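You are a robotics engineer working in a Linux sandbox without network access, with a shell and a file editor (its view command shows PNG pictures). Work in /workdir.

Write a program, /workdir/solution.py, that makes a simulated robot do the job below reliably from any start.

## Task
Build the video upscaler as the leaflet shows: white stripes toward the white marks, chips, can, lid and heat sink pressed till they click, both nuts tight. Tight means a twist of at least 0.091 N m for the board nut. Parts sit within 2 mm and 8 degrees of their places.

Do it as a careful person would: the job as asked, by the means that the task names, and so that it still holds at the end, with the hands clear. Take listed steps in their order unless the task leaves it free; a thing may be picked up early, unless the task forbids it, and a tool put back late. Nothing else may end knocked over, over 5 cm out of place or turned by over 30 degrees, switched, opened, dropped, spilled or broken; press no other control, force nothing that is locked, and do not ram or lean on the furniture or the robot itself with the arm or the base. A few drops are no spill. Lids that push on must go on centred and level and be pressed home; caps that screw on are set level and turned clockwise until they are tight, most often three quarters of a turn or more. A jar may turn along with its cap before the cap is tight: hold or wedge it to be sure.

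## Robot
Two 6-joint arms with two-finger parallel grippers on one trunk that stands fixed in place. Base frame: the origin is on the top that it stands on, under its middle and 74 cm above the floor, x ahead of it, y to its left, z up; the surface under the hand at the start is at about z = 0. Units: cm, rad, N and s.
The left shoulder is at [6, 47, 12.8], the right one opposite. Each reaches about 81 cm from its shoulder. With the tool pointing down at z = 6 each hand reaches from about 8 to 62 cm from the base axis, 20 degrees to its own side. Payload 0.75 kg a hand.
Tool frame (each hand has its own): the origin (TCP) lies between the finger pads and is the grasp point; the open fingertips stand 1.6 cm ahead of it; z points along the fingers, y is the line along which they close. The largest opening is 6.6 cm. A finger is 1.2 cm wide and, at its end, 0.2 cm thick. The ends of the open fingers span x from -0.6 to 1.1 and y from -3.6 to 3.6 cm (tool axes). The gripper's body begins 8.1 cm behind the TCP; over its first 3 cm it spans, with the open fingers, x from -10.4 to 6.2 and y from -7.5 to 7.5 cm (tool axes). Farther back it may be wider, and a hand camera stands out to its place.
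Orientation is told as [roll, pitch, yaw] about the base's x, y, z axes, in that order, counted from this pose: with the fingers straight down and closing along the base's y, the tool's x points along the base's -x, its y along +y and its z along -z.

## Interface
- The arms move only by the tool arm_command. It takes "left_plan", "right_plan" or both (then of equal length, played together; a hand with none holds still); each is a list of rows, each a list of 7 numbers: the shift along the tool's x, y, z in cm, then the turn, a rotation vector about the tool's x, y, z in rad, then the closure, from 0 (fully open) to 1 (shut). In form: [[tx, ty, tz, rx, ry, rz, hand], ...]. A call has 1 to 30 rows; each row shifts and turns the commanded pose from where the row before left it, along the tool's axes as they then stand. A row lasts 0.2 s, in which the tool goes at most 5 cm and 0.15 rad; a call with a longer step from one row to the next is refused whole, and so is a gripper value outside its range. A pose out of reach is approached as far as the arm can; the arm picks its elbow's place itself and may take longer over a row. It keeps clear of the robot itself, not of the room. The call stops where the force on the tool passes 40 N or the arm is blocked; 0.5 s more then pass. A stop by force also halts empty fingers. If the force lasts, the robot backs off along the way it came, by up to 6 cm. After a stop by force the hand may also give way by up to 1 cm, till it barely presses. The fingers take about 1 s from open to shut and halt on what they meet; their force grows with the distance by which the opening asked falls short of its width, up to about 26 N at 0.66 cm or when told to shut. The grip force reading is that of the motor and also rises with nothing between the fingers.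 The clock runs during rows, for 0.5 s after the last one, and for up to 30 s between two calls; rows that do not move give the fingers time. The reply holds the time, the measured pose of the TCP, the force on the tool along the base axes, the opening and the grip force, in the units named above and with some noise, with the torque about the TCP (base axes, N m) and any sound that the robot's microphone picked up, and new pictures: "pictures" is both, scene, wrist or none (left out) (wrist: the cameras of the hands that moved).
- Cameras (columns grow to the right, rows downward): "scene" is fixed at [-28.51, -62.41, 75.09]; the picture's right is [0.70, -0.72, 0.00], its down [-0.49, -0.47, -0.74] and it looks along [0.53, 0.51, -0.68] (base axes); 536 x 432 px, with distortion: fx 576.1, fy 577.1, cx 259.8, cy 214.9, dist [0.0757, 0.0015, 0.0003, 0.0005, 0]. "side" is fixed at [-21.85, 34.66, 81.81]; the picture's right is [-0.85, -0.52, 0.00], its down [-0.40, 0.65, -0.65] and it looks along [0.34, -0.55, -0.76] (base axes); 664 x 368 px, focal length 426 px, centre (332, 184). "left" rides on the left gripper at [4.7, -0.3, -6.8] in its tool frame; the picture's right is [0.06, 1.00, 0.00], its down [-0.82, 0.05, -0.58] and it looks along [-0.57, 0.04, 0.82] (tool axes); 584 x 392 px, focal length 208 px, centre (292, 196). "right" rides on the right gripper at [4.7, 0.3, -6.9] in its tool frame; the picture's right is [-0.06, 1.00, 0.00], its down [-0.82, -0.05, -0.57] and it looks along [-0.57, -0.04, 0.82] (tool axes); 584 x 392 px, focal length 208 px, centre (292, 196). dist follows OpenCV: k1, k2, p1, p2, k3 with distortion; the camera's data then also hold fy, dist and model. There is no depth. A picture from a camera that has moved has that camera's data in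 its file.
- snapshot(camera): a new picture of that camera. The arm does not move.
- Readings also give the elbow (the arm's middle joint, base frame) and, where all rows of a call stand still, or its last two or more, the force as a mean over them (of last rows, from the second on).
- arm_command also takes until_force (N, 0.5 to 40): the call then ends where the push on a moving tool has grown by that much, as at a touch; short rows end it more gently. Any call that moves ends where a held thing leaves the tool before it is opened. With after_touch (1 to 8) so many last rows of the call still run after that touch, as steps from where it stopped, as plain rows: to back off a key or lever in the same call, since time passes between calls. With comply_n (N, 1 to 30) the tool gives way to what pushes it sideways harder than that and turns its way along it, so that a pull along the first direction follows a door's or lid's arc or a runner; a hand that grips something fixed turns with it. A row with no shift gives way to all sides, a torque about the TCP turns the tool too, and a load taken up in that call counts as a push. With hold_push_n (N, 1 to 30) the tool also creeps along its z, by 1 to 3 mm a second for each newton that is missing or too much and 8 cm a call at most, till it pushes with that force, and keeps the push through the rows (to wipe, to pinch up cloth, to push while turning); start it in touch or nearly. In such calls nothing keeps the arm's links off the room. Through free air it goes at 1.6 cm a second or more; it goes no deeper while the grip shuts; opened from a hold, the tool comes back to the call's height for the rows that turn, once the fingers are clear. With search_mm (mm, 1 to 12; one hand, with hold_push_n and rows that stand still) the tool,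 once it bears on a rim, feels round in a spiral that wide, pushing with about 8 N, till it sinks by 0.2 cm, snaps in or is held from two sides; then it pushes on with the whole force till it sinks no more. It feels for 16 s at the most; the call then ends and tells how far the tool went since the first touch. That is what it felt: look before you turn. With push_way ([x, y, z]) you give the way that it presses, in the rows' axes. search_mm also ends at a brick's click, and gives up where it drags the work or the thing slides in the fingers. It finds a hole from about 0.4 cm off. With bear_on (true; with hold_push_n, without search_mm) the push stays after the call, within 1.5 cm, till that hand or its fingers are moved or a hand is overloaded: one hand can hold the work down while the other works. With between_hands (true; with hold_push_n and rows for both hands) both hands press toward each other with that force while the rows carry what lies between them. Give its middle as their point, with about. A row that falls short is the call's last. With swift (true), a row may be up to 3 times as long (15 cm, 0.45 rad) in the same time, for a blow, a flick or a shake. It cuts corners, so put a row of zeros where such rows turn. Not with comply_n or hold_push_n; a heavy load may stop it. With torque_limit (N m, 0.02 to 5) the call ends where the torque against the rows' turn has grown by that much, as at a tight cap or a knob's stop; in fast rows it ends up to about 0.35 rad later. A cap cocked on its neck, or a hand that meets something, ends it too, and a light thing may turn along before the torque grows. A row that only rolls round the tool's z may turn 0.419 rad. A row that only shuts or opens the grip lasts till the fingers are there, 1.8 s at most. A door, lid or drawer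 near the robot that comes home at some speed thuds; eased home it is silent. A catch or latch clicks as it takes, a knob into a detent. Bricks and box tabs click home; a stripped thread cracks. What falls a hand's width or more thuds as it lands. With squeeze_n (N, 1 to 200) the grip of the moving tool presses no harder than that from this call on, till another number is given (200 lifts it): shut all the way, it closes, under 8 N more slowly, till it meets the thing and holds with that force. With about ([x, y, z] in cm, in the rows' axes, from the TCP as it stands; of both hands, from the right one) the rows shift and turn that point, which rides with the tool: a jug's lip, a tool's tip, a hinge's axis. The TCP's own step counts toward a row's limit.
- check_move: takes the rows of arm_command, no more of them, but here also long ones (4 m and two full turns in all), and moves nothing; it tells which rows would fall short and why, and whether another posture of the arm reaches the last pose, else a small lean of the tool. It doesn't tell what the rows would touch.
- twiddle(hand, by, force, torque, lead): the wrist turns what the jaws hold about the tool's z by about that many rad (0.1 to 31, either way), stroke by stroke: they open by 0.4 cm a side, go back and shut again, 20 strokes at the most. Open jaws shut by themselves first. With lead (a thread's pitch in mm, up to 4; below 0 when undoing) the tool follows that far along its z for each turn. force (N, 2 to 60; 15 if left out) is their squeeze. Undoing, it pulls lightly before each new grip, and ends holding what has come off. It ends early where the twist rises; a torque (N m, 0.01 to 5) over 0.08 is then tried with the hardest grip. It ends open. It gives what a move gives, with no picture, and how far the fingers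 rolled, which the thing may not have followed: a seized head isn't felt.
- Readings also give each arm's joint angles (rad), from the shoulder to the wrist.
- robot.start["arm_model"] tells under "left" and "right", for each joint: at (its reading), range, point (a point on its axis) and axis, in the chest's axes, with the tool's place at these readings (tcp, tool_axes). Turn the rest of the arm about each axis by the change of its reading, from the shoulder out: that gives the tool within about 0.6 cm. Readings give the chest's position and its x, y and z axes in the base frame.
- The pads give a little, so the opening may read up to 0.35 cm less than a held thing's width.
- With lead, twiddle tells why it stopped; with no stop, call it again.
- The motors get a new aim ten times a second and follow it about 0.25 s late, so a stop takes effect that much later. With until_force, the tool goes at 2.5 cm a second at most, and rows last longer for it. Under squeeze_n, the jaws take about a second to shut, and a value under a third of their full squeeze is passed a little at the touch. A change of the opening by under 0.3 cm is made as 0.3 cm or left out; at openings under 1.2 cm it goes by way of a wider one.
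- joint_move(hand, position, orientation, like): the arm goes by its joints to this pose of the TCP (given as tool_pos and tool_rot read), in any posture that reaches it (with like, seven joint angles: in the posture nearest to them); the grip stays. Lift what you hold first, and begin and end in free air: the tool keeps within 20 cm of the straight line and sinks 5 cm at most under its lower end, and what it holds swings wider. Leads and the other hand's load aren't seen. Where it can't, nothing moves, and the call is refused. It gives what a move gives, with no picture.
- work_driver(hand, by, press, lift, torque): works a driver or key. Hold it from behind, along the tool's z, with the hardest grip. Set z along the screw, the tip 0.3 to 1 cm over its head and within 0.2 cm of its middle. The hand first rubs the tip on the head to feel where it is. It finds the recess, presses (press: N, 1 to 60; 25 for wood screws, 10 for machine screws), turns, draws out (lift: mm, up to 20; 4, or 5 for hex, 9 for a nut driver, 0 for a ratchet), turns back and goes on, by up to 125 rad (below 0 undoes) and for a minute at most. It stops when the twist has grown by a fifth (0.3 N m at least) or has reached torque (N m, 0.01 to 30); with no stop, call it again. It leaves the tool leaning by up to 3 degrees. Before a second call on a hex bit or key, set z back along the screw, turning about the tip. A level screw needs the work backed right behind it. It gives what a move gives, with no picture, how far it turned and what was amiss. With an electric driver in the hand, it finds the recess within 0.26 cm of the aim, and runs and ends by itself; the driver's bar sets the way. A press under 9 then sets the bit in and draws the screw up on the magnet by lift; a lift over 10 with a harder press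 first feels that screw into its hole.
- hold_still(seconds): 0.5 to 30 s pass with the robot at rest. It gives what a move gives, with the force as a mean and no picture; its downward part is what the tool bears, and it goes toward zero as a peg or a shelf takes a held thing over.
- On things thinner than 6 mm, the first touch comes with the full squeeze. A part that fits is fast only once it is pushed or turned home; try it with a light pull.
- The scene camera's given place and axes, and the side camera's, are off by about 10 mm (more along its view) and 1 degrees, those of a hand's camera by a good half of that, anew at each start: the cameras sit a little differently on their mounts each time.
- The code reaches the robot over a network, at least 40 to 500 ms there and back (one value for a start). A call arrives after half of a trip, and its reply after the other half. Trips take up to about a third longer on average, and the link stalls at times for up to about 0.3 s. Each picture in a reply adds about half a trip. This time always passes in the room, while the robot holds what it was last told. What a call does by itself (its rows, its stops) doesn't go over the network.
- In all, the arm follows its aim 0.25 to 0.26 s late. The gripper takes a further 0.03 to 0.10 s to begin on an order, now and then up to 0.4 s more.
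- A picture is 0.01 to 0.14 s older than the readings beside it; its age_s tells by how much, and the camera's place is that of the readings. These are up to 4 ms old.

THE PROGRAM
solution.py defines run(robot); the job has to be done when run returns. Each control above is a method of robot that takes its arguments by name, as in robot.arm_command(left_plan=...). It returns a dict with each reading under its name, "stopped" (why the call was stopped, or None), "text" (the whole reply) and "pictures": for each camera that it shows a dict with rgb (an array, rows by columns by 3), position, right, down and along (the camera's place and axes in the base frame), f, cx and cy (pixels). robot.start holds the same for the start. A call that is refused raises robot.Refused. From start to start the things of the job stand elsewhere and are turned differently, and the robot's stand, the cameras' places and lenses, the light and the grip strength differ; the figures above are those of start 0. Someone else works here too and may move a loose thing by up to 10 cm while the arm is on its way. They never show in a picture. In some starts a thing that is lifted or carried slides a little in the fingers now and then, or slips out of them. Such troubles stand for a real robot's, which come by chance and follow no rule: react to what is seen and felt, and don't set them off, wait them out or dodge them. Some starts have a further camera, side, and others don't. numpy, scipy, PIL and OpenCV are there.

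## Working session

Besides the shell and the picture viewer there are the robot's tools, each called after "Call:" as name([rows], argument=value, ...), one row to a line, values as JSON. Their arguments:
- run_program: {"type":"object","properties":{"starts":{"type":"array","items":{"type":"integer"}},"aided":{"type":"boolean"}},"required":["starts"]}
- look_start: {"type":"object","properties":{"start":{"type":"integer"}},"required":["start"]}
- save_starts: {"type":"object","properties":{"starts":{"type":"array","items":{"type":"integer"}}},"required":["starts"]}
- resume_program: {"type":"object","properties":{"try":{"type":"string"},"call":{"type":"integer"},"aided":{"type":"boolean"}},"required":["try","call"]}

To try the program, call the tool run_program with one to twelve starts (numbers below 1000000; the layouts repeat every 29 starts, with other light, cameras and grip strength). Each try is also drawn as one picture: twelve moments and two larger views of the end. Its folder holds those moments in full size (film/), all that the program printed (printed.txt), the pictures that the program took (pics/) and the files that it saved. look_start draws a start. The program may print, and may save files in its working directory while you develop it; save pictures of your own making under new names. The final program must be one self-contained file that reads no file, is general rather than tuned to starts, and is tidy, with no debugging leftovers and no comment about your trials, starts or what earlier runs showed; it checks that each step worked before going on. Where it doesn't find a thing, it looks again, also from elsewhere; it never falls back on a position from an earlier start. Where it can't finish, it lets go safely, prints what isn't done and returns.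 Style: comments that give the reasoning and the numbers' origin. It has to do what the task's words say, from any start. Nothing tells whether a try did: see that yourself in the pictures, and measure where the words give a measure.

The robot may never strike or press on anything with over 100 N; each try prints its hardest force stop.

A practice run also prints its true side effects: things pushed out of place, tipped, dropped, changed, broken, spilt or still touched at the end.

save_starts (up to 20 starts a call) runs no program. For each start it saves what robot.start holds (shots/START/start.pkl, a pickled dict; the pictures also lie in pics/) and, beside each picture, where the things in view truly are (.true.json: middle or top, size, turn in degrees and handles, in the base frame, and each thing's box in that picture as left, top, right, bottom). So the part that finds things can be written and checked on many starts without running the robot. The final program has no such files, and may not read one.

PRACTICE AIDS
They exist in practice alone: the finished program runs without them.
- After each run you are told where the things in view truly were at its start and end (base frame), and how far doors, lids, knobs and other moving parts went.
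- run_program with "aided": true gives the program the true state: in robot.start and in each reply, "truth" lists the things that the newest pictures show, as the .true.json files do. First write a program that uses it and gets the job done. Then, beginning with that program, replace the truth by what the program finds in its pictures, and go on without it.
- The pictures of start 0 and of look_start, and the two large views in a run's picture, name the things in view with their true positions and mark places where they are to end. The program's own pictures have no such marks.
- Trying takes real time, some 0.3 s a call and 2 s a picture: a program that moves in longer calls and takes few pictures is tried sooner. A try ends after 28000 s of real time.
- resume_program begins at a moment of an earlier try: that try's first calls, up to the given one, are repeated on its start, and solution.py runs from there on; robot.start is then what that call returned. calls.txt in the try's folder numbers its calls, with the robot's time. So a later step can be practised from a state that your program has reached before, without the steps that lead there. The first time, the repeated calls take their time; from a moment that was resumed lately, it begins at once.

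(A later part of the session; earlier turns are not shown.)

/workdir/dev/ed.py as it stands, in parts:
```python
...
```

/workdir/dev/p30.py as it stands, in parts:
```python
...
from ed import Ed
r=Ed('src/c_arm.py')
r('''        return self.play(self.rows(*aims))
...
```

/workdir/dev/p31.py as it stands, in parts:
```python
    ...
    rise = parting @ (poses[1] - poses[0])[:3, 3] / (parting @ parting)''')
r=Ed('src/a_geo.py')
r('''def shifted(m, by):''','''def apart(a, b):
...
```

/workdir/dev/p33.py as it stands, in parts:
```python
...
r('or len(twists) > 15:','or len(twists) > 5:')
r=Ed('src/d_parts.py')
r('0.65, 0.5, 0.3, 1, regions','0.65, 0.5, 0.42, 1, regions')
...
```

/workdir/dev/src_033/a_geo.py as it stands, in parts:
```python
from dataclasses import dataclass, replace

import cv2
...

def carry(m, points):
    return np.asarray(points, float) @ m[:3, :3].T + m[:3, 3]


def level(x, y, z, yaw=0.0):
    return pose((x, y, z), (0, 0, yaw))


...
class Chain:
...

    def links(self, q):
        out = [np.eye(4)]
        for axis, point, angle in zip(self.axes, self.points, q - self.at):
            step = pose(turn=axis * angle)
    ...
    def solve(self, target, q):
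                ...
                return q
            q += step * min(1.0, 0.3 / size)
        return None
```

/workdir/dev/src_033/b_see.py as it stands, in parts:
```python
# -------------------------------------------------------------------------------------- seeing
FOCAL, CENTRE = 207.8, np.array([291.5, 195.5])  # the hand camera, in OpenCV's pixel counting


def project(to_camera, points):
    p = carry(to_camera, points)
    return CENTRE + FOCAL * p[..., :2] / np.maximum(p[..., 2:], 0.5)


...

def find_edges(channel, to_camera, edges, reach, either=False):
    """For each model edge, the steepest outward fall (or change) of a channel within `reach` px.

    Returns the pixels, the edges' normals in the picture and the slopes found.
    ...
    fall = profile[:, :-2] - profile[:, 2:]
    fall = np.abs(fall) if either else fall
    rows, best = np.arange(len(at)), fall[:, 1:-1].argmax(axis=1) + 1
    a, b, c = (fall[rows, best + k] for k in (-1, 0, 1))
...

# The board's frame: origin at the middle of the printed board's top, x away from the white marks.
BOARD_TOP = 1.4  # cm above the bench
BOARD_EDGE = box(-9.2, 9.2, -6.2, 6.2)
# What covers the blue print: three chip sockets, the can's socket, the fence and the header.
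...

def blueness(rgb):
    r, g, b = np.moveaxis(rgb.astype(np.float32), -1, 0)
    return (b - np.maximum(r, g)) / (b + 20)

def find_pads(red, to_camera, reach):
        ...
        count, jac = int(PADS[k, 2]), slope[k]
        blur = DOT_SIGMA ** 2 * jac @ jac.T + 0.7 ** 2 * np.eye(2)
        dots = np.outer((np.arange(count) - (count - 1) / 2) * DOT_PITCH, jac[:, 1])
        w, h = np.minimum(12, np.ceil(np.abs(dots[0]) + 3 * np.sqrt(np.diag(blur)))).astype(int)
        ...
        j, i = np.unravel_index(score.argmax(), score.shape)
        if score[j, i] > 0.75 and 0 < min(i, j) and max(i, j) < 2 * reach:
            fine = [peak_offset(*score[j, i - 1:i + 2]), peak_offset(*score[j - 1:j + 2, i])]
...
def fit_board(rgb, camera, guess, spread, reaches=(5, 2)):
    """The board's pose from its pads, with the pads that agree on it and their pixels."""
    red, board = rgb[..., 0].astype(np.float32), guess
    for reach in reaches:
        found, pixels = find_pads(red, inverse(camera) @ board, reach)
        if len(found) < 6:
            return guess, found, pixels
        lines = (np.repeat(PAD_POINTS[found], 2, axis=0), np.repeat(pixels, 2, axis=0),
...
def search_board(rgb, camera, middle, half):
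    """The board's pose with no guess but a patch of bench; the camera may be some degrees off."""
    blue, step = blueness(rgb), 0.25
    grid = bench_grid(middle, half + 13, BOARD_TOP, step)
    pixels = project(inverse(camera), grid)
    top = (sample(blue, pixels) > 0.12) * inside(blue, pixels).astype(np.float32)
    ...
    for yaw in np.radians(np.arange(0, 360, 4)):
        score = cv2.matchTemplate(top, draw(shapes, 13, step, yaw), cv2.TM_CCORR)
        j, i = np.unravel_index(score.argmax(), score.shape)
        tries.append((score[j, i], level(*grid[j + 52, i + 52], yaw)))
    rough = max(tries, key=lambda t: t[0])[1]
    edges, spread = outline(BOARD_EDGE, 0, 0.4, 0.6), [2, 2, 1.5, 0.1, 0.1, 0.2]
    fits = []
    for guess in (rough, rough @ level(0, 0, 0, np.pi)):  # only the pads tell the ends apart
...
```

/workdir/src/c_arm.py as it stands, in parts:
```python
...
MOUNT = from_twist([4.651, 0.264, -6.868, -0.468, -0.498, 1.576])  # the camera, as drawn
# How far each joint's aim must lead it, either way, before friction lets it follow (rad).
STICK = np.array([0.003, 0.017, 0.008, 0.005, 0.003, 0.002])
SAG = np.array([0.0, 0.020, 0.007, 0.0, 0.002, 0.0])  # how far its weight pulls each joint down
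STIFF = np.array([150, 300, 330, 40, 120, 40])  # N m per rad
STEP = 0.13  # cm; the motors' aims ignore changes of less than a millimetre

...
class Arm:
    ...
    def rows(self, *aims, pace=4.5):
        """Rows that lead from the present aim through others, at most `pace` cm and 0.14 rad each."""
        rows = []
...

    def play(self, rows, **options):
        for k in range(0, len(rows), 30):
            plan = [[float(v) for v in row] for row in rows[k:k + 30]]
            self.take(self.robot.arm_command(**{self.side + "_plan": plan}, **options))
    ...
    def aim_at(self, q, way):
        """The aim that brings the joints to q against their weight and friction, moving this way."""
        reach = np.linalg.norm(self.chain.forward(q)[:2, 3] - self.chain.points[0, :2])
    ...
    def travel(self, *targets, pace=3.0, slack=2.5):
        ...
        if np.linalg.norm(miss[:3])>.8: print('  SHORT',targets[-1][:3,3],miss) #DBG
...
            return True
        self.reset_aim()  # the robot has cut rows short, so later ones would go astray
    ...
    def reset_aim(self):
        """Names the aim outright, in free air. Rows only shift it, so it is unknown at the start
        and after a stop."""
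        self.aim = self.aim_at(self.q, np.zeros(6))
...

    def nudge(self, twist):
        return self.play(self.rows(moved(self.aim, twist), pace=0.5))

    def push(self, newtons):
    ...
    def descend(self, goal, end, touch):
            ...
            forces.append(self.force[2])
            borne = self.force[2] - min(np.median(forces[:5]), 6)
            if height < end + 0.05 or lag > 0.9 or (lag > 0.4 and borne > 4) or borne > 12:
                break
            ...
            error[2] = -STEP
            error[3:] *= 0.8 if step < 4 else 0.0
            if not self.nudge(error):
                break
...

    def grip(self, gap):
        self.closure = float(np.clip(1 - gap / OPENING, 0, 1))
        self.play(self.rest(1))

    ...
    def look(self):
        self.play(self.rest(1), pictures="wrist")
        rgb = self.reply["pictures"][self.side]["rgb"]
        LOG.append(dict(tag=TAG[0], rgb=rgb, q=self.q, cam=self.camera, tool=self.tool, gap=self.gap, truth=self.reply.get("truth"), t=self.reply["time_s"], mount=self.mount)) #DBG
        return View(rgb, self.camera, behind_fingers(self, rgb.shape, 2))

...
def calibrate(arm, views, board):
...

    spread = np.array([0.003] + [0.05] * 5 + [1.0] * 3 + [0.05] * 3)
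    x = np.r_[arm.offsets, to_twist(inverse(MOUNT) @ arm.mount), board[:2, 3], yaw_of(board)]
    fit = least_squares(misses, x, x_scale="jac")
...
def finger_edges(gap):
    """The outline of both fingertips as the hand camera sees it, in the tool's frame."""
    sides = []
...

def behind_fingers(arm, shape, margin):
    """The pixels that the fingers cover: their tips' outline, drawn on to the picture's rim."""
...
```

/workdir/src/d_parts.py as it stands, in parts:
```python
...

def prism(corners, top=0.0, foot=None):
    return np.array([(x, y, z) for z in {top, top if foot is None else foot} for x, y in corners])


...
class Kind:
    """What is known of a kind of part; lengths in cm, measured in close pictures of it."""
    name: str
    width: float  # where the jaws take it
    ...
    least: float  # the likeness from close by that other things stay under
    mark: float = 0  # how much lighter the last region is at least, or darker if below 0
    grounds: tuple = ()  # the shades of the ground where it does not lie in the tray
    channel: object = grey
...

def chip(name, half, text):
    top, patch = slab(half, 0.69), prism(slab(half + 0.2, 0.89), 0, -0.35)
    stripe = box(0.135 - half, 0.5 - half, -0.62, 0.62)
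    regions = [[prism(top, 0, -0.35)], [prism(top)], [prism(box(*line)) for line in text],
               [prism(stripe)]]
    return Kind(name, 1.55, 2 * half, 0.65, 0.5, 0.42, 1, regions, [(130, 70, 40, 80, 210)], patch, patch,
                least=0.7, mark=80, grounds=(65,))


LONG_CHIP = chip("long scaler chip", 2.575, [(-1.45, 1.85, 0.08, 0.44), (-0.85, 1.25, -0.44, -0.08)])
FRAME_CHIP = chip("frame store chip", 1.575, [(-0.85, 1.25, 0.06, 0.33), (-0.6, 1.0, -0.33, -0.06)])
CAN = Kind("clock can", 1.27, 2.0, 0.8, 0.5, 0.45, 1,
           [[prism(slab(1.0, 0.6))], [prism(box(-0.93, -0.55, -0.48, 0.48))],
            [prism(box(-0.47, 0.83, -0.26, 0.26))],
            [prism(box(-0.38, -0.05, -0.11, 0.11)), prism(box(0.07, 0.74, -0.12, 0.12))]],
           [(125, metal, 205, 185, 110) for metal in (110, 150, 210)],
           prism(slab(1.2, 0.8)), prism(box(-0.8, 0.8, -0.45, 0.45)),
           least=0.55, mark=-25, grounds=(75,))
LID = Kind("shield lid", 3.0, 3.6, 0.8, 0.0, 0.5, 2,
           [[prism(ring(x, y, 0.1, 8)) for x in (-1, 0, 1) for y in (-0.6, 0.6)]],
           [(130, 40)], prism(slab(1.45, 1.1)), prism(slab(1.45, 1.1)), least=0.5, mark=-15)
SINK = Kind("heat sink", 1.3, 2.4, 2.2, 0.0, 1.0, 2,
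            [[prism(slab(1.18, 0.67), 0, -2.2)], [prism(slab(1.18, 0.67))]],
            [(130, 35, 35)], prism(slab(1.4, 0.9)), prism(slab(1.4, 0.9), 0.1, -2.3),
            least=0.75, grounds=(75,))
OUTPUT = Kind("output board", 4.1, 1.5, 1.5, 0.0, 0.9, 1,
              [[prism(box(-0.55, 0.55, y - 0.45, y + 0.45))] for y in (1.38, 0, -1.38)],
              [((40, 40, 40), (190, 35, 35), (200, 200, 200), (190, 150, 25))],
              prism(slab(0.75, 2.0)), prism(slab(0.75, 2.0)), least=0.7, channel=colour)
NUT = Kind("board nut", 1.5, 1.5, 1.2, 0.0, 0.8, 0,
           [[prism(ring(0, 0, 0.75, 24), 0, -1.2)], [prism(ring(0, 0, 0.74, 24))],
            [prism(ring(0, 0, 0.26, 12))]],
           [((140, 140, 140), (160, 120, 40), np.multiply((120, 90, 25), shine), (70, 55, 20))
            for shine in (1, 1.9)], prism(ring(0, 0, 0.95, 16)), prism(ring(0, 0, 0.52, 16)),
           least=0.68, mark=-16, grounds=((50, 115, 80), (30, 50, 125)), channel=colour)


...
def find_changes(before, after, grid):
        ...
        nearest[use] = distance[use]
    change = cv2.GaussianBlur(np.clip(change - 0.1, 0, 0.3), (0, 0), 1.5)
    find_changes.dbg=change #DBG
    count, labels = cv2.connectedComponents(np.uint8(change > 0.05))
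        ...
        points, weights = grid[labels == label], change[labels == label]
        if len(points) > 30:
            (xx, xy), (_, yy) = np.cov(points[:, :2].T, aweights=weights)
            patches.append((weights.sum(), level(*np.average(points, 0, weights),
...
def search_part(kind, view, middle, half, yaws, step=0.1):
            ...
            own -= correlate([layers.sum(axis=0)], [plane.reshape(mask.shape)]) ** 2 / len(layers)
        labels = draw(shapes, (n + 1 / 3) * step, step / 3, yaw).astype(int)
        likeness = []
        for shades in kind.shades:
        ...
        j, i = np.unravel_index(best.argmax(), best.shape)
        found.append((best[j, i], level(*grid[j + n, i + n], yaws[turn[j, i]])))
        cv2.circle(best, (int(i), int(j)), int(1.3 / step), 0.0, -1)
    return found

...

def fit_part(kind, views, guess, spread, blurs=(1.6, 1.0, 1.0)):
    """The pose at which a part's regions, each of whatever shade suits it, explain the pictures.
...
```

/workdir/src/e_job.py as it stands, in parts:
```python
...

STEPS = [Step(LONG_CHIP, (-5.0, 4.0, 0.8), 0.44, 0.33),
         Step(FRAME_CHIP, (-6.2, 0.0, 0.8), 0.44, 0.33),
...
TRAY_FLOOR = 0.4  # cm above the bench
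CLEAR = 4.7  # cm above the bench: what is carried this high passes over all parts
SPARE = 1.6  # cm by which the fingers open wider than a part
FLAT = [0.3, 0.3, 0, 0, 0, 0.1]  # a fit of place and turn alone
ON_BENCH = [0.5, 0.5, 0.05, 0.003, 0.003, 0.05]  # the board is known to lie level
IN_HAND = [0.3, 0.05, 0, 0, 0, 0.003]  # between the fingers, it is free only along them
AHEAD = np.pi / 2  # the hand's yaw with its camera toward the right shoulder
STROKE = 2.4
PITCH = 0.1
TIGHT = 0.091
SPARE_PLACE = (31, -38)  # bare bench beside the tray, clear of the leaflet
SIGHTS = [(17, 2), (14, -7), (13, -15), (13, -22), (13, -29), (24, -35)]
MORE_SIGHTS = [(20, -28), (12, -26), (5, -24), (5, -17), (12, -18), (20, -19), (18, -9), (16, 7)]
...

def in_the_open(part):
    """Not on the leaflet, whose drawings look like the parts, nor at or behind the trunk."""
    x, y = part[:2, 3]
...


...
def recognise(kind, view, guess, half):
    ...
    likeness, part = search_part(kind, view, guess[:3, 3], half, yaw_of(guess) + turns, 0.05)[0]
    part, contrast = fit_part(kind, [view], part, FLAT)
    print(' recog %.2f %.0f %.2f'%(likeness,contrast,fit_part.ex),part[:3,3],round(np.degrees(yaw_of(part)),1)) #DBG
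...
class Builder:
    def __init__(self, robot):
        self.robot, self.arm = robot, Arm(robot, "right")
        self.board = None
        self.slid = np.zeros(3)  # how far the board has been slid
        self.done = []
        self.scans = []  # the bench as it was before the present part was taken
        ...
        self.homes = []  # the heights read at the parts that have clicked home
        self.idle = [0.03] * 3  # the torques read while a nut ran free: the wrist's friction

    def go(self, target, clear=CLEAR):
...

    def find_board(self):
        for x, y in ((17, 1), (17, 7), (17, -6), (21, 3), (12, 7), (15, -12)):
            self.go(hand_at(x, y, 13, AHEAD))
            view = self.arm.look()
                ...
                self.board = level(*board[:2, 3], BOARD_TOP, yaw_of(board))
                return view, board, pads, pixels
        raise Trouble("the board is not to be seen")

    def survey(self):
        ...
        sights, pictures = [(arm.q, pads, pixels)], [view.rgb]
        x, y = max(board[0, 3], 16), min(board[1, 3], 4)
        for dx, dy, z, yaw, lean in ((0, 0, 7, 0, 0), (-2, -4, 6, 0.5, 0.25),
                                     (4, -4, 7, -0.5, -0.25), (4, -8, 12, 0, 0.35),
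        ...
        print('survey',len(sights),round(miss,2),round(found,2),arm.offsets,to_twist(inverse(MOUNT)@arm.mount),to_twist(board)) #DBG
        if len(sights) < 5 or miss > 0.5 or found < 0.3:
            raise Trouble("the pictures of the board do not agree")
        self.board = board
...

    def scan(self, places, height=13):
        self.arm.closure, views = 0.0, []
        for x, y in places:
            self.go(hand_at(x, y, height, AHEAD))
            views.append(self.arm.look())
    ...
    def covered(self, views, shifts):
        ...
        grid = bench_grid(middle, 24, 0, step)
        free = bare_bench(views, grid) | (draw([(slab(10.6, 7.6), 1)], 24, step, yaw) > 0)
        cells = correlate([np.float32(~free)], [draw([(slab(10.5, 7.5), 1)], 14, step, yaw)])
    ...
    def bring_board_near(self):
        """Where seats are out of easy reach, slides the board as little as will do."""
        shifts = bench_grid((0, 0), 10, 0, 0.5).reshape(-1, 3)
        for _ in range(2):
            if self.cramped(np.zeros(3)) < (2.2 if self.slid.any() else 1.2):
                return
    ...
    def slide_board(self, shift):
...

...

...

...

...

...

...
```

```bash
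cd /workdir && cp -r src dev/src_034b && grep -n 'either' src/*.py; python3 - <<'E'
import sys;sys.path.insert(0,'dev')
from ed import Ed
r=Ed('src/a_geo.py')
r('''from dataclasses import dataclass, replace
''','''"""Builds the video upscaler with the right arm and its hand camera.

The arm's readings are off by millimetres and degrees, while a part only enters its seat within
about a millimetre. So all places are measured with the hand camera, from close by:

1. The board's solder pads serve as a calibration target. Seen from several postures, they give
   the joints' offsets and the camera's mount.
2. Each part, in the leaflet's order, is searched for, measured from two places, taken, and
   measured once more in the fingers.
3. From over the seat the board is measured again, so that what is still off cancels, and the part
   is lowered in small steps till it has entered.
4. Chips, can, lid and heat sink are pressed till they click; the nuts are turned till they bear
   more than the twist asked for.

A step that fails its check raises Trouble and is tried again. Units: cm, rad, N and N m.
"""
from dataclasses import dataclass, replace
''')
r('''def level(x, y, z, yaw=0.0):
''','''def level(x, y, z, yaw=0.0):
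    """A pose that is only turned about the upright."""
''')
r('''def carry(m, points):
''','''def carry(m, points):
    """Points given in a pose's frame, in the frame that the pose is given in."""
''')
r('''    def links(self, q):
''','''    def links(self, q):
        """How each link has moved from where the model shows it."""
''')
r('''            q += step * min(1.0, 0.3 / size)
''','''            q += step * min(1.0, 0.3 / size)  # short steps keep to the same posture
''')

r=Ed('src/b_see.py')
r('''FOCAL, CENTRE = 207.8, np.array([291.5, 195.5])  # the hand camera, in OpenCV's pixel counting


def project(to_camera, points):
    p = carry(to_camera, points)
    return CENTRE + FOCAL * p[..., :2] / np.maximum(p[..., 2:], 0.5)
''','''LENS = np.array([207.8, 291.5, 195.5])  # focal length and centre in px; Arm.look keeps them current


def project(to_camera, points):
    p = carry(to_camera, points)
    return LENS[1:] + LENS[0] * p[..., :2] / np.maximum(p[..., 2:], 0.5)
''')
r('''def find_edges(channel, to_camera, edges, reach, either=False):
    """For each model edge, the steepest outward fall (or change) of a channel within `reach` px.
''','''def find_edges(channel, to_camera, edges, reach):
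    """For each model edge, the steepest outward fall of a channel within `reach` px.
''')
r('''    fall = np.abs(fall) if either else fall
''','')
r('''# The board's frame: origin at the middle of the printed board's top, x away from the white marks.
''','''# The board's frame: origin at the middle of the printed board's top, x away from the white marks.
# Its figures are measured in close pictures of the board.
''')
r('''def blueness(rgb):
''','''def blueness(rgb):
    """A ratio, so that shadows do not count: over 0.12 on the print, under it on all else."""
''')
r('''        blur = DOT_SIGMA ** 2 * jac @ jac.T + 0.7 ** 2 * np.eye(2)
''','''        blur = DOT_SIGMA ** 2 * jac @ jac.T + 0.7 ** 2 * np.eye(2)  # the lens adds 0.7 px
''')
r('''        if score[j, i] > 0.75 and''','''        # A best match on the window's rim is only the flank of something else.
        if score[j, i] > 0.75 and''')
r('''    """The board's pose from its pads, with the pads that agree on it and their pixels."""
''','''    """The board's pose from its pads, with the pads that agree on it and their pixels.

    The red channel shows the pale pads best on the blue. A pad is found to about 0.2 px, so one
    that misses by three times that is a false match.
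    """
''')
r('''    blue, step = blueness(rgb), 0.25
    grid = bench_grid(middle, half + 13, BOARD_TOP, step)
''','''    blue, step, radius = blueness(rgb), 0.25, 13  # the radius holds the board in any turn
    grid, n = bench_grid(middle, half + radius, BOARD_TOP, step), int(radius / step)
''')
r('''draw(shapes, 13, step, yaw), cv2.TM_CCORR)''','''draw(shapes, radius, step, yaw), cv2.TM_CCORR)''')
r('''grid[j + 52, i + 52]''','''grid[j + n, i + n]''')
r('''    edges, spread = outline(BOARD_EDGE, 0, 0.4, 0.6), [2, 2, 1.5, 0.1, 0.1, 0.2]
''','''    # The outline brings the pose near enough for the pads, even with the camera 6 degrees off.
    edges, spread = outline(BOARD_EDGE, 0, 0.4, 0.6), [2, 2, 1.5, 0.1, 0.1, 0.2]
''')

r=Ed('src/c_arm.py')
r('''# How far each joint's aim must lead it, either way, before friction lets it follow (rad).
STICK = np.array([0.003, 0.017, 0.008, 0.005, 0.003, 0.002])
SAG = np.array([0.0, 0.020, 0.007, 0.0, 0.002, 0.0])  # how far its weight pulls each joint down
STIFF = np.array([150, 300, 330, 40, 120, 40])  # N m per rad
''','''# The soft joints, measured as the difference between aim and reading while they move either way
# or bear on something, with the hand 50 cm from the shoulder.
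STICK = np.array([0.003, 0.017, 0.008, 0.005, 0.003, 0.002])  # rad of lead that friction takes
SAG = np.array([0.0, 0.020, 0.007, 0.0, 0.002, 0.0])  # rad by which the arm's weight bends them
STIFF = np.array([150, 300, 330, 40, 120, 40])  # N m per rad
''')
r('''        """Rows that lead from the present aim through others, at most `pace` cm and 0.14 rad each."""''',
  '''        """Rows that lead from the present aim through others; the robot allows 5 cm, 0.15 rad."""''')
r('''    def play(self, rows, **options):
''','''    def play(self, rows, **options):
        """Sends rows, 30 to a call, and follows the aim. Returns False if the robot stopped."""
''')
r('''        """The aim that brings the joints to q against their weight and friction, moving this way."""''',
  '''        """The aim that brings the joints to q against weight and friction, moving this way."""''')
r('''        if np.linalg.norm(miss[:3]) < slack and np.linalg.norm(miss[3:]) < slack / 22:
''','''        # A turn counts as the shift that it would give to a usual move of 22 cm.
        if max(np.linalg.norm(miss[:3]), 22 * np.linalg.norm(miss[3:])) < slack:
''')
r('''        """Names the aim outright, in free air. Rows only shift it, so it is unknown at the start
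        and after a stop."""''','''        """Names the aim outright, in free air. Rows only shift it, so it is unknown at first
        and after a stop."""''')
r('''    def nudge(self, twist):
''','''    def nudge(self, twist):
        """Moves the aim slowly by a twist along the base axes."""
''')
r('''            borne = self.force[2] - min(np.median(forces[:5]), 6)
''','''            # In free air friction reads as up to 6 N, and holds the hand back by up to 0.4 cm.
            borne = self.force[2] - min(np.median(forces[:5]), 6)
''')
r('''            error[3:] *= 0.8 if step < 4 else 0.0
''','''            error[3:] *= 0.8 if step < 4 else 0.0  # the turn is settled while still well above
''')
r('''    def grip(self, gap):
''','''    def grip(self, gap):
        """Sets the opening; 0 shuts the fingers with their full force."""
''')
r('''        rgb = self.reply["pictures"][self.side]["rgb"]
''','''        picture = self.reply["pictures"][self.side]
        LENS[:] = picture["f"], picture["cx"] - 0.5, picture["cy"] - 0.5  # as OpenCV counts pixels
        rgb = picture["rgb"]
''')
r('''    spread = np.array([0.003] + [0.05] * 5 + [1.0] * 3 + [0.05] * 3)
''','''    # The hand is off by 2 to 6 degrees and the camera by some millimetres. The first joint is
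    # held, since its offset would only turn the whole scene.
    spread = np.array([0.003] + [0.05] * 5 + [1.0] * 3 + [0.05] * 3)
''')
r('''    """The outline of both fingertips as the hand camera sees it, in the tool's frame."""''',
  '''    """The outline of both fingertips in the tool's frame, measured in the hand's pictures."""''')
r('''        return View(rgb, self.camera, behind_fingers(self, rgb.shape, 2))''','''        return View(rgb, self.camera, behind_fingers(self, rgb.shape))''')
r('''def behind_fingers(arm, shape, margin):''','''def behind_fingers(arm, shape, margin=2):''')

r=Ed('src/d_parts.py')
r('''def prism(corners, top=0.0, foot=None):
''','''def prism(corners, top=0.0, foot=None):
    """The corners of a convex body, or with no foot of a flat patch."""
''')
r('''    """What is known of a kind of part; lengths in cm, measured in close pictures of it."""
''','''    """A kind of part. Lengths and shades are measured in close pictures of it, and the width
    is the opening that the fingers read on it."""
''')
r('''    mark: float = 0  # how much lighter the last region is at least, or darker if below 0
''','''    mark: float = 0  # the last region's least contrast (below 0: darker), about half the usual
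''')
r('''    return Kind(name, 1.55, 2 * half, 0.65, 0.5, 0.42, 1, regions, [(130, 70, 40, 80, 210)], patch, patch,
                least=0.7, mark=80, grounds=(65,))


LONG_CHIP = chip("long scaler chip", 2.575, [(-1.45, 1.85, 0.08, 0.44), (-0.85, 1.25, -0.44, -0.08)])
FRAME_CHIP = chip("frame store chip", 1.575, [(-0.85, 1.25, 0.06, 0.33), (-0.6, 1.0, -0.33, -0.06)])
CAN = Kind("clock can", 1.27, 2.0, 0.8, 0.5, 0.45, 1,
           [[prism(slab(1.0, 0.6))], [prism(box(-0.93, -0.55, -0.48, 0.48))],
            [prism(box(-0.47, 0.83, -0.26, 0.26))],
            [prism(box(-0.38, -0.05, -0.11, 0.11)), prism(box(0.07, 0.74, -0.12, 0.12))]],
           [(125, metal, 205, 185, 110) for metal in (110, 150, 210)],
           prism(slab(1.2, 0.8)), prism(box(-0.8, 0.8, -0.45, 0.45)),
           least=0.55, mark=-25, grounds=(75,))
LID = Kind("shield lid", 3.0, 3.6, 0.8, 0.0, 0.5, 2,
           [[prism(ring(x, y, 0.1, 8)) for x in (-1, 0, 1) for y in (-0.6, 0.6)]],
           [(130, 40)], prism(slab(1.45, 1.1)), prism(slab(1.45, 1.1)), least=0.5, mark=-15)
SINK = Kind("heat sink", 1.3, 2.4, 2.2, 0.0, 1.0, 2,
            [[prism(slab(1.18, 0.67), 0, -2.2)], [prism(slab(1.18, 0.67))]],
            [(130, 35, 35)], prism(slab(1.4, 0.9)), prism(slab(1.4, 0.9), 0.1, -2.3),
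            least=0.75, grounds=(75,))
OUTPUT = Kind("output board", 4.1, 1.5, 1.5, 0.0, 0.9, 1,
              [[prism(box(-0.55, 0.55, y - 0.45, y + 0.45))] for y in (1.38, 0, -1.38)],
              [((40, 40, 40), (190, 35, 35), (200, 200, 200), (190, 150, 25))],
              prism(slab(0.75, 2.0)), prism(slab(0.75, 2.0)), least=0.7, channel=colour)
NUT = Kind("board nut", 1.5, 1.5, 1.2, 0.0, 0.8, 0,
           [[prism(ring(0, 0, 0.75, 24), 0, -1.2)], [prism(ring(0, 0, 0.74, 24))],
            [prism(ring(0, 0, 0.26, 12))]],
           [((140, 140, 140), (160, 120, 40), np.multiply((120, 90, 25), shine), (70, 55, 20))
            for shine in (1, 1.9)], prism(ring(0, 0, 0.95, 16)), prism(ring(0, 0, 0.52, 16)),
           least=0.68, mark=-16, grounds=((50, 115, 80), (30, 50, 125)), channel=colour)
''','''    return Kind(name, width=1.55, length=2 * half, tall=0.65, stand=0.5, depth=0.42, symmetry=1,
                regions=regions, shades=[(130, 70, 40, 80, 210)], patch=patch, core=patch,
                least=0.7, mark=80, grounds=(65,))


LONG_CHIP = chip("long scaler chip", 2.575,
                 [(-1.45, 1.85, 0.08, 0.44), (-0.85, 1.25, -0.44, -0.08)])
FRAME_CHIP = chip("frame store chip", 1.575,
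                  [(-0.85, 1.25, 0.06, 0.33), (-0.6, 1.0, -0.33, -0.06)])
# The can: its metal, which may mirror anything, the stripe, the label and the lettering.
CAN = Kind("clock can", width=1.27, length=2.0, tall=0.8, stand=0.5, depth=0.45, symmetry=1,
           regions=[[prism(slab(1.0, 0.6))], [prism(box(-0.93, -0.55, -0.48, 0.48))],
                    [prism(box(-0.47, 0.83, -0.26, 0.26))],
                    [prism(box(-0.38, -0.05, -0.11, 0.11)), prism(box(0.07, 0.74, -0.12, 0.12))]],
           shades=[(125, metal, 205, 185, 110) for metal in (110, 150, 210)],
           patch=prism(slab(1.2, 0.8)), core=prism(slab(0.8, 0.45)),
           least=0.55, mark=-25, grounds=(75,))
# The lid is as grey as the tray, so it is known by its six holes.
LID = Kind("shield lid", width=3.0, length=3.6, tall=0.8, stand=0.0, depth=0.5, symmetry=2,
           regions=[[prism(ring(x, y, 0.1, 8)) for x in (-1, 0, 1) for y in (-0.6, 0.6)]],
           shades=[(130, 40)], patch=prism(slab(1.45, 1.1)), core=prism(slab(1.45, 1.1)),
           least=0.5, mark=-15)
# The heat sink is a black block: its sides and its top.
SINK = Kind("heat sink", width=1.3, length=2.4, tall=2.2, stand=0.0, depth=1.0, symmetry=2,
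            regions=[[prism(slab(1.18, 0.67), 0, -2.2)], [prism(slab(1.18, 0.67))]],
            shades=[(130, 35, 35)], patch=prism(slab(1.4, 0.9)),
            core=prism(slab(1.4, 0.9), 0.1, -2.3), least=0.75, grounds=(75,))
# The output board is known, and taken, by its jack block with a red, a white and a yellow square.
OUTPUT = Kind("output board", width=4.1, length=1.5, tall=1.5, stand=0.0, depth=0.9, symmetry=1,
              regions=[[prism(box(-0.55, 0.55, y - 0.45, y + 0.45))] for y in (1.38, 0, -1.38)],
              shades=[((40, 40, 40), (190, 35, 35), (200, 200, 200), (190, 150, 25))],
              patch=prism(slab(0.75, 2.0)), core=prism(slab(0.75, 2.0)), least=0.7, channel=colour)
# A brass nut: its side, its top, which may shine, and the bore.
NUT = Kind("board nut", width=1.5, length=1.5, tall=1.2, stand=0.0, depth=0.8, symmetry=0,
           regions=[[prism(ring(0, 0, 0.75, 24), 0, -1.2)], [prism(ring(0, 0, 0.74, 24))],
                    [prism(ring(0, 0, 0.26, 12))]],
           shades=[((140, 140, 140), (160, 120, 40), np.multiply((120, 90, 25), shine),
                    (70, 55, 20)) for shine in (1, 1.9)],
           patch=prism(ring(0, 0, 0.95, 16)), core=prism(ring(0, 0, 0.52, 16)),
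           least=0.68, mark=-16, grounds=((50, 115, 80), (30, 50, 125)), channel=colour)
''')
r('''def chip(name, half, text):
''','''def chip(name, half, text):
    """A black chip of some half length: its sides, its top, lines of text and the stripe."""
''')
r('''    change = cv2.GaussianBlur(np.clip(change - 0.1, 0, 0.3), (0, 0), 1.5)
''','''    # A tenth is the pictures' grain; the cap keeps a thin glint from outweighing a whole part.
    change = cv2.GaussianBlur(np.clip(change - 0.1, 0, 0.3), (0, 0), 1.5)
''')
r('''        if len(points) > 30:
''','''        if len(points) > 30:  # a third of a nut
''')
r('''        labels = draw(shapes, (n + 1 / 3) * step, step / 3, yaw).astype(int)
''','''        # The drawing is made three times finer, and blurred as the camera blurs.
        labels = draw(shapes, (n + 1 / 3) * step, step / 3, yaw).astype(int)
''')
r('''        cv2.circle(best, (int(i), int(j)), int(1.3 / step), 0.0, -1)
''','''        cv2.circle(best, (int(i), int(j)), int(1.3 / step), 0.0, -1)  # no two parts lie closer
''')
s=open('src/d_parts.py').read()
i=s.index('def fit_part(')
s=s[:i]+'''def fit_part(kind, view, guess, spread):
    """The pose at which a part's regions, each of whatever shade suits it, explain the picture.

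    `spread` says how far each part of the twist may go. Returns the pose and how much lighter
    the last region is than what it covers.
    """
    spread = np.array(spread, float) * [1, 1, 1, 1, 1, kind.symmetry > 0]
    free, v = np.flatnonzero(spread), np.zeros(6)
    to_camera, size = inverse(view.camera) @ guess, view.rgb.shape[1::-1]
    for blur in (1.6, 1.0, 1.0):  # px; the wider blur draws the fit in from farther off
        corners = project(to_camera @ from_twist(v), kind.core)
        low = np.clip(corners.min(axis=0), 0, size).astype(int)
        high = np.clip(corners.max(axis=0) + 1, 0, size).astype(int)
        pixels = np.mgrid[low[0]:high[0], low[1]:high[1]].reshape(2, -1).T
        keep = depth_in(kind.core, to_camera @ from_twist(v), pixels) > 0
        pixels = pixels[keep & (view.hidden[pixels[:, 1], pixels[:, 0]] == 0)]
        if len(pixels) < 50:
            return guess, 0.0
        # The camera's own blur is about 0.87 px.
        soft = cv2.GaussianBlur(kind.channel(view.rgb), (0, 0), np.sqrt(blur ** 2 - 0.75))
        values = soft[pixels[:, 1], pixels[:, 0]].reshape(len(pixels), -1)
        weight = np.ones((len(pixels), 1))
        for _ in range(3):
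            columns = shares(kind, to_camera @ from_twist(v), pixels, blur)
            solver = np.linalg.pinv(columns * weight, 1e-4)
            shades = solver @ (values * weight)
            miss = values - columns @ shades
            noise = 1.5 * np.median(np.abs(miss)) + 0.5
            jac = []
            for d in np.eye(6)[free] * 1e-3:
                change = shares(kind, to_camera @ from_twist(v + d), pixels, blur) - columns
                change = change @ shades * weight / 1e-3
                jac.append((change - (columns * weight) @ (solver @ change)).ravel())
            # After the blur only about one pixel in 16 is independent of its neighbours.
            jac, pull = np.array(jac) / (4 * noise), (miss * weight).ravel() / (4 * noise)
            hold = 1 / spread[free] ** 2
            v[free] += np.linalg.solve(jac @ jac.T + np.diag(hold), jac @ pull - hold * v[free])
            # Glints and shadow edges fit no region, and count less from now on.
            weight = (1 + np.mean(miss ** 2, axis=1, keepdims=True) / (2.5 * noise) ** 2) ** -0.5
    fit_part.ex=1 - np.mean(miss ** 2) / np.mean(values.var(axis=0) + 1) #DBG
    return guess @ from_twist(v), shades[len(kind.regions) - 1].mean()


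'''
open('src/d_parts.py','w').write(s)
E
tail -c 300 dev/src_033/d_parts.py | cat -A | tail -4; sed -n '/def push/,/def descend/p' src/c_arm.py
```

```text
src/b_see.py:76:def find_edges(channel, to_camera, edges, reach, either=False):
src/b_see.py:90:    fall = np.abs(fall) if either else fall
src/c_arm.py:5:# How far each joint's aim must lead it, either way, before friction lets it follow (rad).
src/e_job.py:60:    """The likeness and exact pose of a part close to a guess, its stripe at either end."""
    fit_part.ex=1 - np.mean(miss ** 2) / np.mean(values.var(axis=0) + 1) #DBG$
    return guess @ from_twist(v), shades[len(kind.regions) - 1].mean()$
$
$
    def push(self, newtons):
        """Bears down that much harder, straight down: each joint is bent by its share."""
        jac = self.chain.jacobian(self.q)
        bend = -jac[2] / 100 * newtons / STIFF
        return self.play(self.rows(moved(self.aim, jac @ bend), pace=0.3) + self.rest(2))

    def descend(self, goal, end, touch):
```

```bash
cd /workdir && python3 - <<'E'
import sys;sys.path.insert(0,'dev')
from ed import Ed
s=open('src/e_job.py').read().replace('fit_part(kind, [view], ','fit_part(kind, view, ')
open('src/e_job.py','w').write(s)
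r=Ed('src/e_job.py')
r('''STEPS = [Step(LONG_CHIP''','''# In the leaflet's order. The places are measured in pictures of the board, the heights felt with
# the fingers. A part that has entered rests on its detent, 0.14 cm above home; a nut stands on
# its stud until it is turned.
STEPS = [Step(LONG_CHIP''')
r('''CLEAR = 4.7  # cm above the bench: what is carried this high passes over all parts
''','''CLEAR = 4.7  # cm above the bench; the fitted heat sink, the tallest thing, ends at 4.0
''')
r('''FLAT = [0.3, 0.3, 0, 0, 0, 0.1]  # a fit of place and turn alone
''','''# How far a fit may go in each part of the twist.
FLAT = [0.3, 0.3, 0, 0, 0, 0.1]  # a part that lies on a known floor
''')
r('''STROKE = 2.4
PITCH = 0.1
TIGHT = 0.091
SPARE_PLACE = (31, -38)  # bare bench beside the tray, clear of the leaflet
SIGHTS = ''','''STROKE = 2.4  # rad; the wrist has room for half of it either way at both studs
PITCH = 0.1  # cm; a nut sinks 0.6 cm in six turns
TIGHT = 0.091  # N m, from the task
SPARE_PLACE = (31, -38)  # where a stray part is laid down: beyond the tray, beside the leaflet
# Places to look from. Each set covers the bench between the trunk, the leaflet and the shoulder.
SIGHTS = ''')
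r('''    return (x < 25 or y < -26) and x > -3 and np.hypot(x, y) > 9
''','''    return (x < 25 or y < -26) and x > -3 and np.hypot(x, y) > 9
''')
r('''        self.idle = [0.03] * 3  # the torques read while a nut ran free: the wrist's friction
''','''        self.idle = [0.03] * 3  # the wrist's friction, N m; read anew whenever a nut runs free
''')
r('''    def find_board(self):
''','''    def find_board(self):
        """Looks for the board from one place after another. A false pose matches few pads."""
''')
r('''        x, y = max(board[0, 3], 16), min(board[1, 3], 4)
''','''        x, y = max(board[0, 3], 16), min(board[1, 3], 4)  # clear of the trunk and within reach
        # Different heights, turns and leans tell the joints' offsets from the camera's.
''')
r('''        if len(sights) < 5 or miss > 0.5 or found < 0.3:
''','''        # A sound fit misses by about 0.2 px and finds two thirds of the fingers' outline.
        if len(sights) < 5 or miss > 0.5 or found < 0.3:
''')
r('''                return view
            self.find_board()
''','''                return view
            self.find_board()  # it has been moved
''')
r('''    def scan(self, places, height=13):
        self.arm.closure, views = 0.0, []
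''','''    def scan(self, places, height=13):
        """Views from above some places, with the fingers wide open so that they hide little."""
        self.arm.closure, views = 0.0, []
''')
r('''        free = bare_bench(views, grid) |''','''        # The board's base is 19.6 by 13.6 cm; it is given 0.7 cm more all round.
        free = bare_bench(views, grid) |''')
r('''        """Where seats are out of easy reach, slides the board as little as will do."""
''','''        """Where seats are out of easy reach, slides the board as little as will do.

        The limits of easy reach leave 2.2 cm in hand, so a board once slid is not slid for less.
        """
''')
r('''        arm.closure = 1 - (width + SPARE) / OPENING
        self.approach(over(level(6.8, 0, top), 2.0))
        before, grasp = self.board, over(self.board @ level(6.8, 0, top), -0.45)
''','''        handle = level(6.8, 0, top)
        arm.closure = 1 - (width + SPARE) / OPENING
        self.approach(over(handle, 2.0))
        before, grasp = self.board, over(self.board @ handle, -0.45)
''')
r('''        """Where the views show something like the part off the board, the likeliest first."""
''','''        """Where the views show something like the part off the board, the likeliest first.

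        From afar a part's likeness is up to 0.2 less than from close by.
        """
''')
r('''            for back, height, turn in ((3.2, 3.6, 0.5), (0.0, 2.0, 2.0)):
''','''            # The two lines of sight part by enough to tell the part's height.
            for back, height, turn in ((3.2, 3.6, 0.5), (0.0, 2.0, 2.0)):
''') 
r('''            if arm.descend(grasp, 0, kind.depth + 0.15) < 0.2:
                break
''','''            if arm.descend(grasp, 0, kind.depth + 0.15) < 0.2:  # else a fingertip has landed
                break
''')
r('''        top = spot[2, 3] + kind.tall + 0.7
''','''        top = spot[2, 3] + kind.tall + 0.7  # it may lie on other parts
''')
r('''    def lay_down(self):
''','''    def lay_down(self):
        """Sets the held part down gently: where it was taken, or a stray one on the bare bench."""
''')
r('''        """Carries a part to its seat and lowers it till it has entered."""
''','''        """Carries a part to its seat and lowers it till it has entered.

        If it lands on the rim, it is measured and lowered again, then a little to each side.
        """
''')
r('''            if np.linalg.norm(slip[:2]) > 0.05:
''','''            # Two looks at a held part agree to 0.03 cm. One that has slid down seems shifted too,
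            # by how much is not to be told, so it is laid down and taken afresh.
            if np.linalg.norm(slip[:2]) > 0.05:
''')
r('''        for _ in range(14):
            if arm.clicks > clicks or arm.force[2] > 33 or not arm.push(3):
''','''        # Push fits take up to 25 N, and the robot stops at 40 N.
        for _ in range(14):
            if arm.clicks > clicks or arm.force[2] > 33 or not arm.push(3):
''')
r('''        """Turns the held nut till the wrist reads `end`, and notes the twists that it bears."""
''','''        """Turns the held nut till the wrist reads `end`, and notes the twists that it bears.

        A fast turn ends where the torque rises. From there the hand creeps, and the twist is read
        at rest, less the wrist's friction; it is taken a third beyond what is asked.
        """
''')
r('''            if creeps > 1 and max(twists[-2:]) < TIGHT / 2:
''','''            if creeps > 1 and max(twists[-2:]) < TIGHT / 2:  # the rise was a false one
''')
r('''        for _ in range(26):
''','''        for _ in range(26):  # six turns take 16 strokes
''')
r('''            arm.grip(2.3)
''','''            arm.grip(NUT.width + 0.8)
''')
r('''            if abs(arm.tool[2, 3] - height) > 0.15:
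''','''            if abs(arm.tool[2, 3] - height) > 0.15:  # the hand follows the nut down
''')
r('''    def retake_nut(self, step, height):
''','''    def retake_nut(self, step, height):
        """Takes hold of a nut on its stud, from just above it."""
''')
r('''    def tighten(self, step):
        arm = self.arm
''','''    def tighten(self, step):
        """Turns the held nut till it is both down on the output board and tight.

        The twist is read to about a twentieth, which is the least margin that will do.
        """
        arm = self.arm
''')
r('''            arm.grip(2.5)
''','''            arm.grip(NUT.width + 1)
''')
r('''    def fit(self, step):
        arm, kind''','''    def fit(self, step):
        """Does one step of the leaflet, or takes it up where its last try left the part."""
        arm, kind''')
r('''            except (Trouble, self.robot.Refused) as trouble:
''','''            except self.faults as trouble:
''')
r('''        self.robot, self.arm = robot, Arm(robot, "right")
''','''        self.robot, self.arm = robot, Arm(robot, "right")
        # The last two come from a fit that breaks down on a picture.
        self.faults = (Trouble, robot.Refused, ValueError, cv2.error)
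''')
r('''        except (Trouble, robot.Refused) as trouble:
            print("Stopped:", trouble)
''','''        except builder.faults as trouble:
            print("Stopped:", trouble)
''')
r('''        if np.linalg.norm(self.slid) > 3:
''','''        if np.linalg.norm(self.slid) > 3:  # nothing may end over 5 cm out of its place
''')
r('''    def withdraw(self):
''','''    def withdraw(self):
        """Leaves the hand empty and well clear of the work."""
''')
E
sh mk.sh final; awk 'length>100{print FILENAME":"FNR": "length}' solution.py; wc -l solution.py; python3 -m pyflakes solution.py 2>&1 | head; python3 -c "import solution"; grep -n "DBG" src/*.py | wc -l; sed -n '/^class Builder/,$p' solution.py | head -150
```

```text
1498 solution.py
python3.13: No module named pyflakes
48
class Builder:
    def __init__(self, robot):
        self.robot, self.arm = robot, Arm(robot, "right")
        # The last two come from a fit that breaks down on a picture.
        self.faults = (Trouble, robot.Refused, ValueError, cv2.error)
        self.board = None
        self.slid = np.zeros(3)  # how far the board has been slid
        self.done = []
        self.scans = []  # the bench as it was before the present part was taken
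        self.taken = None  # where they show that part; None as long as it lies ready
        self.held = None  # the kind of part in the fingers
        self.grasp = None  # where the hand can lay that part down again
        self.seated = False  # the present part may be in its seat
        self.homes = []  # the heights read at the parts that have clicked home
        self.idle = [0.03] * 3  # the wrist's friction, N m; read anew whenever a nut runs free

    def go(self, target, clear=CLEAR):
        """Goes up, across and down, the fingertips at least `clear` above the bench between."""
        far = apart(target, self.arm.tool) > 1
        start, end = (shifted(p, (0, 0, max(0, far * (clear + TIP) - p[2, 3])))
                      for p in (self.arm.tool, target))
        # The arm holds back near the trunk, so the way bends round it.
        radii = np.minimum([np.linalg.norm(p[:2, 3]) for p in (start, end)], 15)
        way, count = [], int(apart(end, start) / 2.5) + 2
        for share in np.linspace(0, 1, count):
            point = moved(start, gap_between(end, start) * share)
            least = np.interp(share, (0, 1), radii)
            point[:2, 3] *= max(1, least / np.linalg.norm(point[:2, 3]))
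            way.append(point)
        # Friction leaves the hand up to 1 cm off; with more, it goes again from a fresh aim.
        if not self.arm.travel(*way, target, slack=1.1):
            if self.arm.reply["stopped"] or not self.arm.travel(target):
                raise Trouble(self.arm.reply["stopped"] or "the hand does not get where it should")

    # ---- the board

    def make_room(self):
        """Takes the left hand away where it starts over the work, and the right one there."""
        left = Arm(self.robot, "left")
        if left.tool[1, 3] < 30:
            left.play(left.rows(left.chain.forward(left.q + [0, -0.3, 0.2, 0, 0, 0])))
            left.travel(hand_at(26, 42, 26, 0))
        self.go(hand_at(18, -25, 18, AHEAD))
        self.arm.reset_aim()

    def find_board(self):
        """Looks for the board from one place after another. A false pose matches few pads."""
        for x, y in ((17, 1), (17, 7), (17, -6), (21, 3), (12, 7), (15, -12)):
            self.go(hand_at(x, y, 13, AHEAD))
            view = self.arm.look()
            board, pads, pixels = search_board(view.rgb, view.camera, (x, y), 12)
            if len(pads) >= 14:
                self.board = level(*board[:2, 3], BOARD_TOP, yaw_of(board))
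                return view, board, pads, pixels
        raise Trouble("the board is not to be seen")

    def survey(self):
        """Finds the board and, with its pads as marks, how the arm and its camera really stand."""
        arm = self.arm
        arm.offsets, arm.mount, arm.closure = np.zeros(6), MOUNT, 0.0
        view, board, pads, pixels = self.find_board()
        sights, pictures = [(arm.q, pads, pixels)], [view.rgb]
        x, y = max(board[0, 3], 16), min(board[1, 3], 4)  # clear of the trunk and within reach
        # Different heights, turns and leans tell the joints' offsets from the camera's.
        for dx, dy, z, yaw, lean in ((0, 0, 7, 0, 0), (-2, -4, 6, 0.5, 0.25),
                                     (4, -4, 7, -0.5, -0.25), (4, -8, 12, 0, 0.35),
                                     (-2, -9, 6, -0.3, 0), (3, -1, 9, 0.7, -0.3)):
            arm.travel(hand_at(x + dx, y + dy, z, AHEAD + yaw, lean))
            view = arm.look()
            pictures.append(view.rgb)
            _, pads, pixels = fit_board(view.rgb, view.camera, board, [1, 1, 1, 0.05, 0.05, 0.05])
            if len(pads) < 20:
                _, pads, pixels = search_board(view.rgb, view.camera, board[:2, 3], 3)
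            if len(pads) >= 14:
                sights.append((arm.q, pads, pixels))
            board, miss = calibrate(arm, sights, board)
        found = square_fingers(arm, pictures)
        # A sound fit misses by about 0.2 px and finds two thirds of the fingers' outline.
        if len(sights) < 5 or miss > 0.5 or found < 0.3:
            raise Trouble("the pictures of the board do not agree")
        self.board = board

    def approach(self, where, clear=CLEAR):
        """Goes to a pose in the board's frame and measures the board from there.

        What the readings are off by in this posture then cancels. Returns the view.
        """
        # Once fitted, the output board hides the pads around it, so the middle ones must serve.
        sight = over(level(0, where[1, 3] / 2, 0), 4.5) if len(self.done) > 6 else where
        for _ in range(3):
            flat = level(*self.board[:2, 3], BOARD_TOP, yaw_of(self.board))
            self.go(flat @ sight, clear)
            view = self.arm.look()
            board, pads, _ = fit_board(view.rgb, view.camera, flat, ON_BENCH)
            if len(pads) >= 7:
                self.board = board
                if sight is not where:
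                    self.go(board @ where, clear)
                    view = self.arm.look()
                return view
            self.find_board()  # it has been moved
            if apart(self.board, flat) > 2 and self.cramped(np.zeros(3)) > 2.2:
                raise Trouble("the board has been moved out of easy reach")
        raise Trouble("the board is not to be seen from close by")

    def scan(self, places, height=13):
        """Views from above some places, with the fingers wide open so that they hide little."""
        self.arm.closure, views = 0.0, []
        for x, y in places:
            self.go(hand_at(x, y, height, AHEAD))
            views.append(self.arm.look())
        return views

    def cramped(self, shifts):
        """By how many cm the seats left would be out of easy reach, were the board shifted."""
        seats = carry(self.board, [step.place for step in STEPS[len(self.done):]])
        seats = (seats + shifts[..., None, :])[..., :2]
        # Beyond 55 cm from the shoulder the elbow is nearly straight; the gripper needs 9 cm
        # from the trunk's axis, and 3.5 more allow for the joints' offsets.
        far = np.linalg.norm(seats - self.arm.chain.points[0, :2], axis=-1).max(axis=-1) - 55
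        near = 12.5 - np.linalg.norm(seats, axis=-1).min(axis=-1)
        return np.maximum(far, 0) + np.maximum(near, 0)

    def covered(self, views, shifts):
        """How many square cm of other things the board would run into, were it shifted."""
        middle, yaw, step = self.board[:2, 3], yaw_of(self.board), 0.5
        grid = bench_grid(middle, 24, 0, step)
        # The board's base is 19.6 by 13.6 cm; it is given 0.7 cm more all round.
        free = bare_bench(views, grid) | (draw([(slab(10.6, 7.6), 1)], 24, step, yaw) > 0)
        cells = correlate([np.float32(~free)], [draw([(slab(10.5, 7.5), 1)], 14, step, yaw)])
        i, j = (np.clip(np.round(shifts[..., k] / step).astype(int), -20, 20) + 20 for k in (0, 1))
        return cells[j, i] * step ** 2

    def bring_board_near(self):
        """Where seats are out of easy reach, slides the board as little as will do.

        The limits of easy reach leave 2.2 cm in hand, so a board once slid is not slid for less.
        """
        shifts = bench_grid((0, 0), 10, 0, 0.5).reshape(-1, 3)
        for _ in range(2):
            if self.cramped(np.zeros(3)) < (2.2 if self.slid.any() else 1.2):
                return
            views = self.scan(SIGHTS[2::-1])
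            cost = (self.cramped(shifts) + 0.1 * np.linalg.norm(shifts, axis=1)
                    + 0.2 * self.covered(views, shifts))
            shift = shifts[cost.argmin()]
            if np.linalg.norm(shift) < 1:
                return
            self.slide_board(shift)
```

```bash
cd /workdir && python3 - <<'E'
import sys;sys.path.insert(0,'dev')
from ed import Ed
s=open('src/e_job.py').read()
i=s.index('    def go(self');j=s.index('    # ---- the board')
s=s[:i]+'''    def go(self, target, clear=CLEAR):
        # Friction leaves the hand up to 1 cm off; with more, it goes again from a fresh aim.
        for slack in (1.1, 2.5):
            if self.arm.travel(*way_over(self.arm.tool, target, clear), slack=slack):
                return
            if self.arm.reply["stopped"]:
                raise Trouble(self.arm.reply["stopped"])
        raise Trouble("the hand does not get where it should")

'''+s[j:]
s=s.replace('''def in_the_open(part):''','''def way_over(tool, target, clear):
    """Poses that lead up, across and down, the fingertips at least `clear` above the bench."""
    far = apart(target, tool) > 1
    start, end = (shifted(p, (0, 0, max(0, far * (clear + TIP) - p[2, 3]))) for p in (tool, target))
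    # The arm holds back within 15 cm of the trunk's axis, so the way bends round it.
    radii = np.minimum([np.linalg.norm(p[:2, 3]) for p in (start, end)], 15)
    way = []
    for share in np.linspace(0, 1, int(apart(end, start) / 2.5) + 2):
        point = moved(start, gap_between(end, start) * share)
        point[:2, 3] *= max(1, np.interp(share, (0, 1), radii) / np.linalg.norm(point[:2, 3]))
        way.append(point)
    return way + [target]


def in_the_open(part):''')
open('src/e_job.py','w').write(s)
E
sh mk.sh final; awk 'length>100{print FILENAME":"FNR": "length}' solution.py; sh mk.sh dev/quiet.py; python3 -c "import ast;ast.parse(open('/workdir/solution.py').read())"; grep -n 'fit_part(' src/*.py | cut -c1-150
```

```text
src/d_parts.py:215:def fit_part(kind, view, guess, spread):
src/e_job.py:84:    part, contrast = fit_part(kind, view, part, FLAT)
src/e_job.py:279:                    contrast = fit_part(kind, view, part, FLAT)[1]
src/e_job.py:351:        part, _ = fit_part(kind, view, part @ level(0, middle[1, 3], 0, yaw_of(middle)), IN_HAND)
src/e_job.py:458:            now, _ = fit_part(kind, view, arm.tool @ grip, IN_HAND)
```

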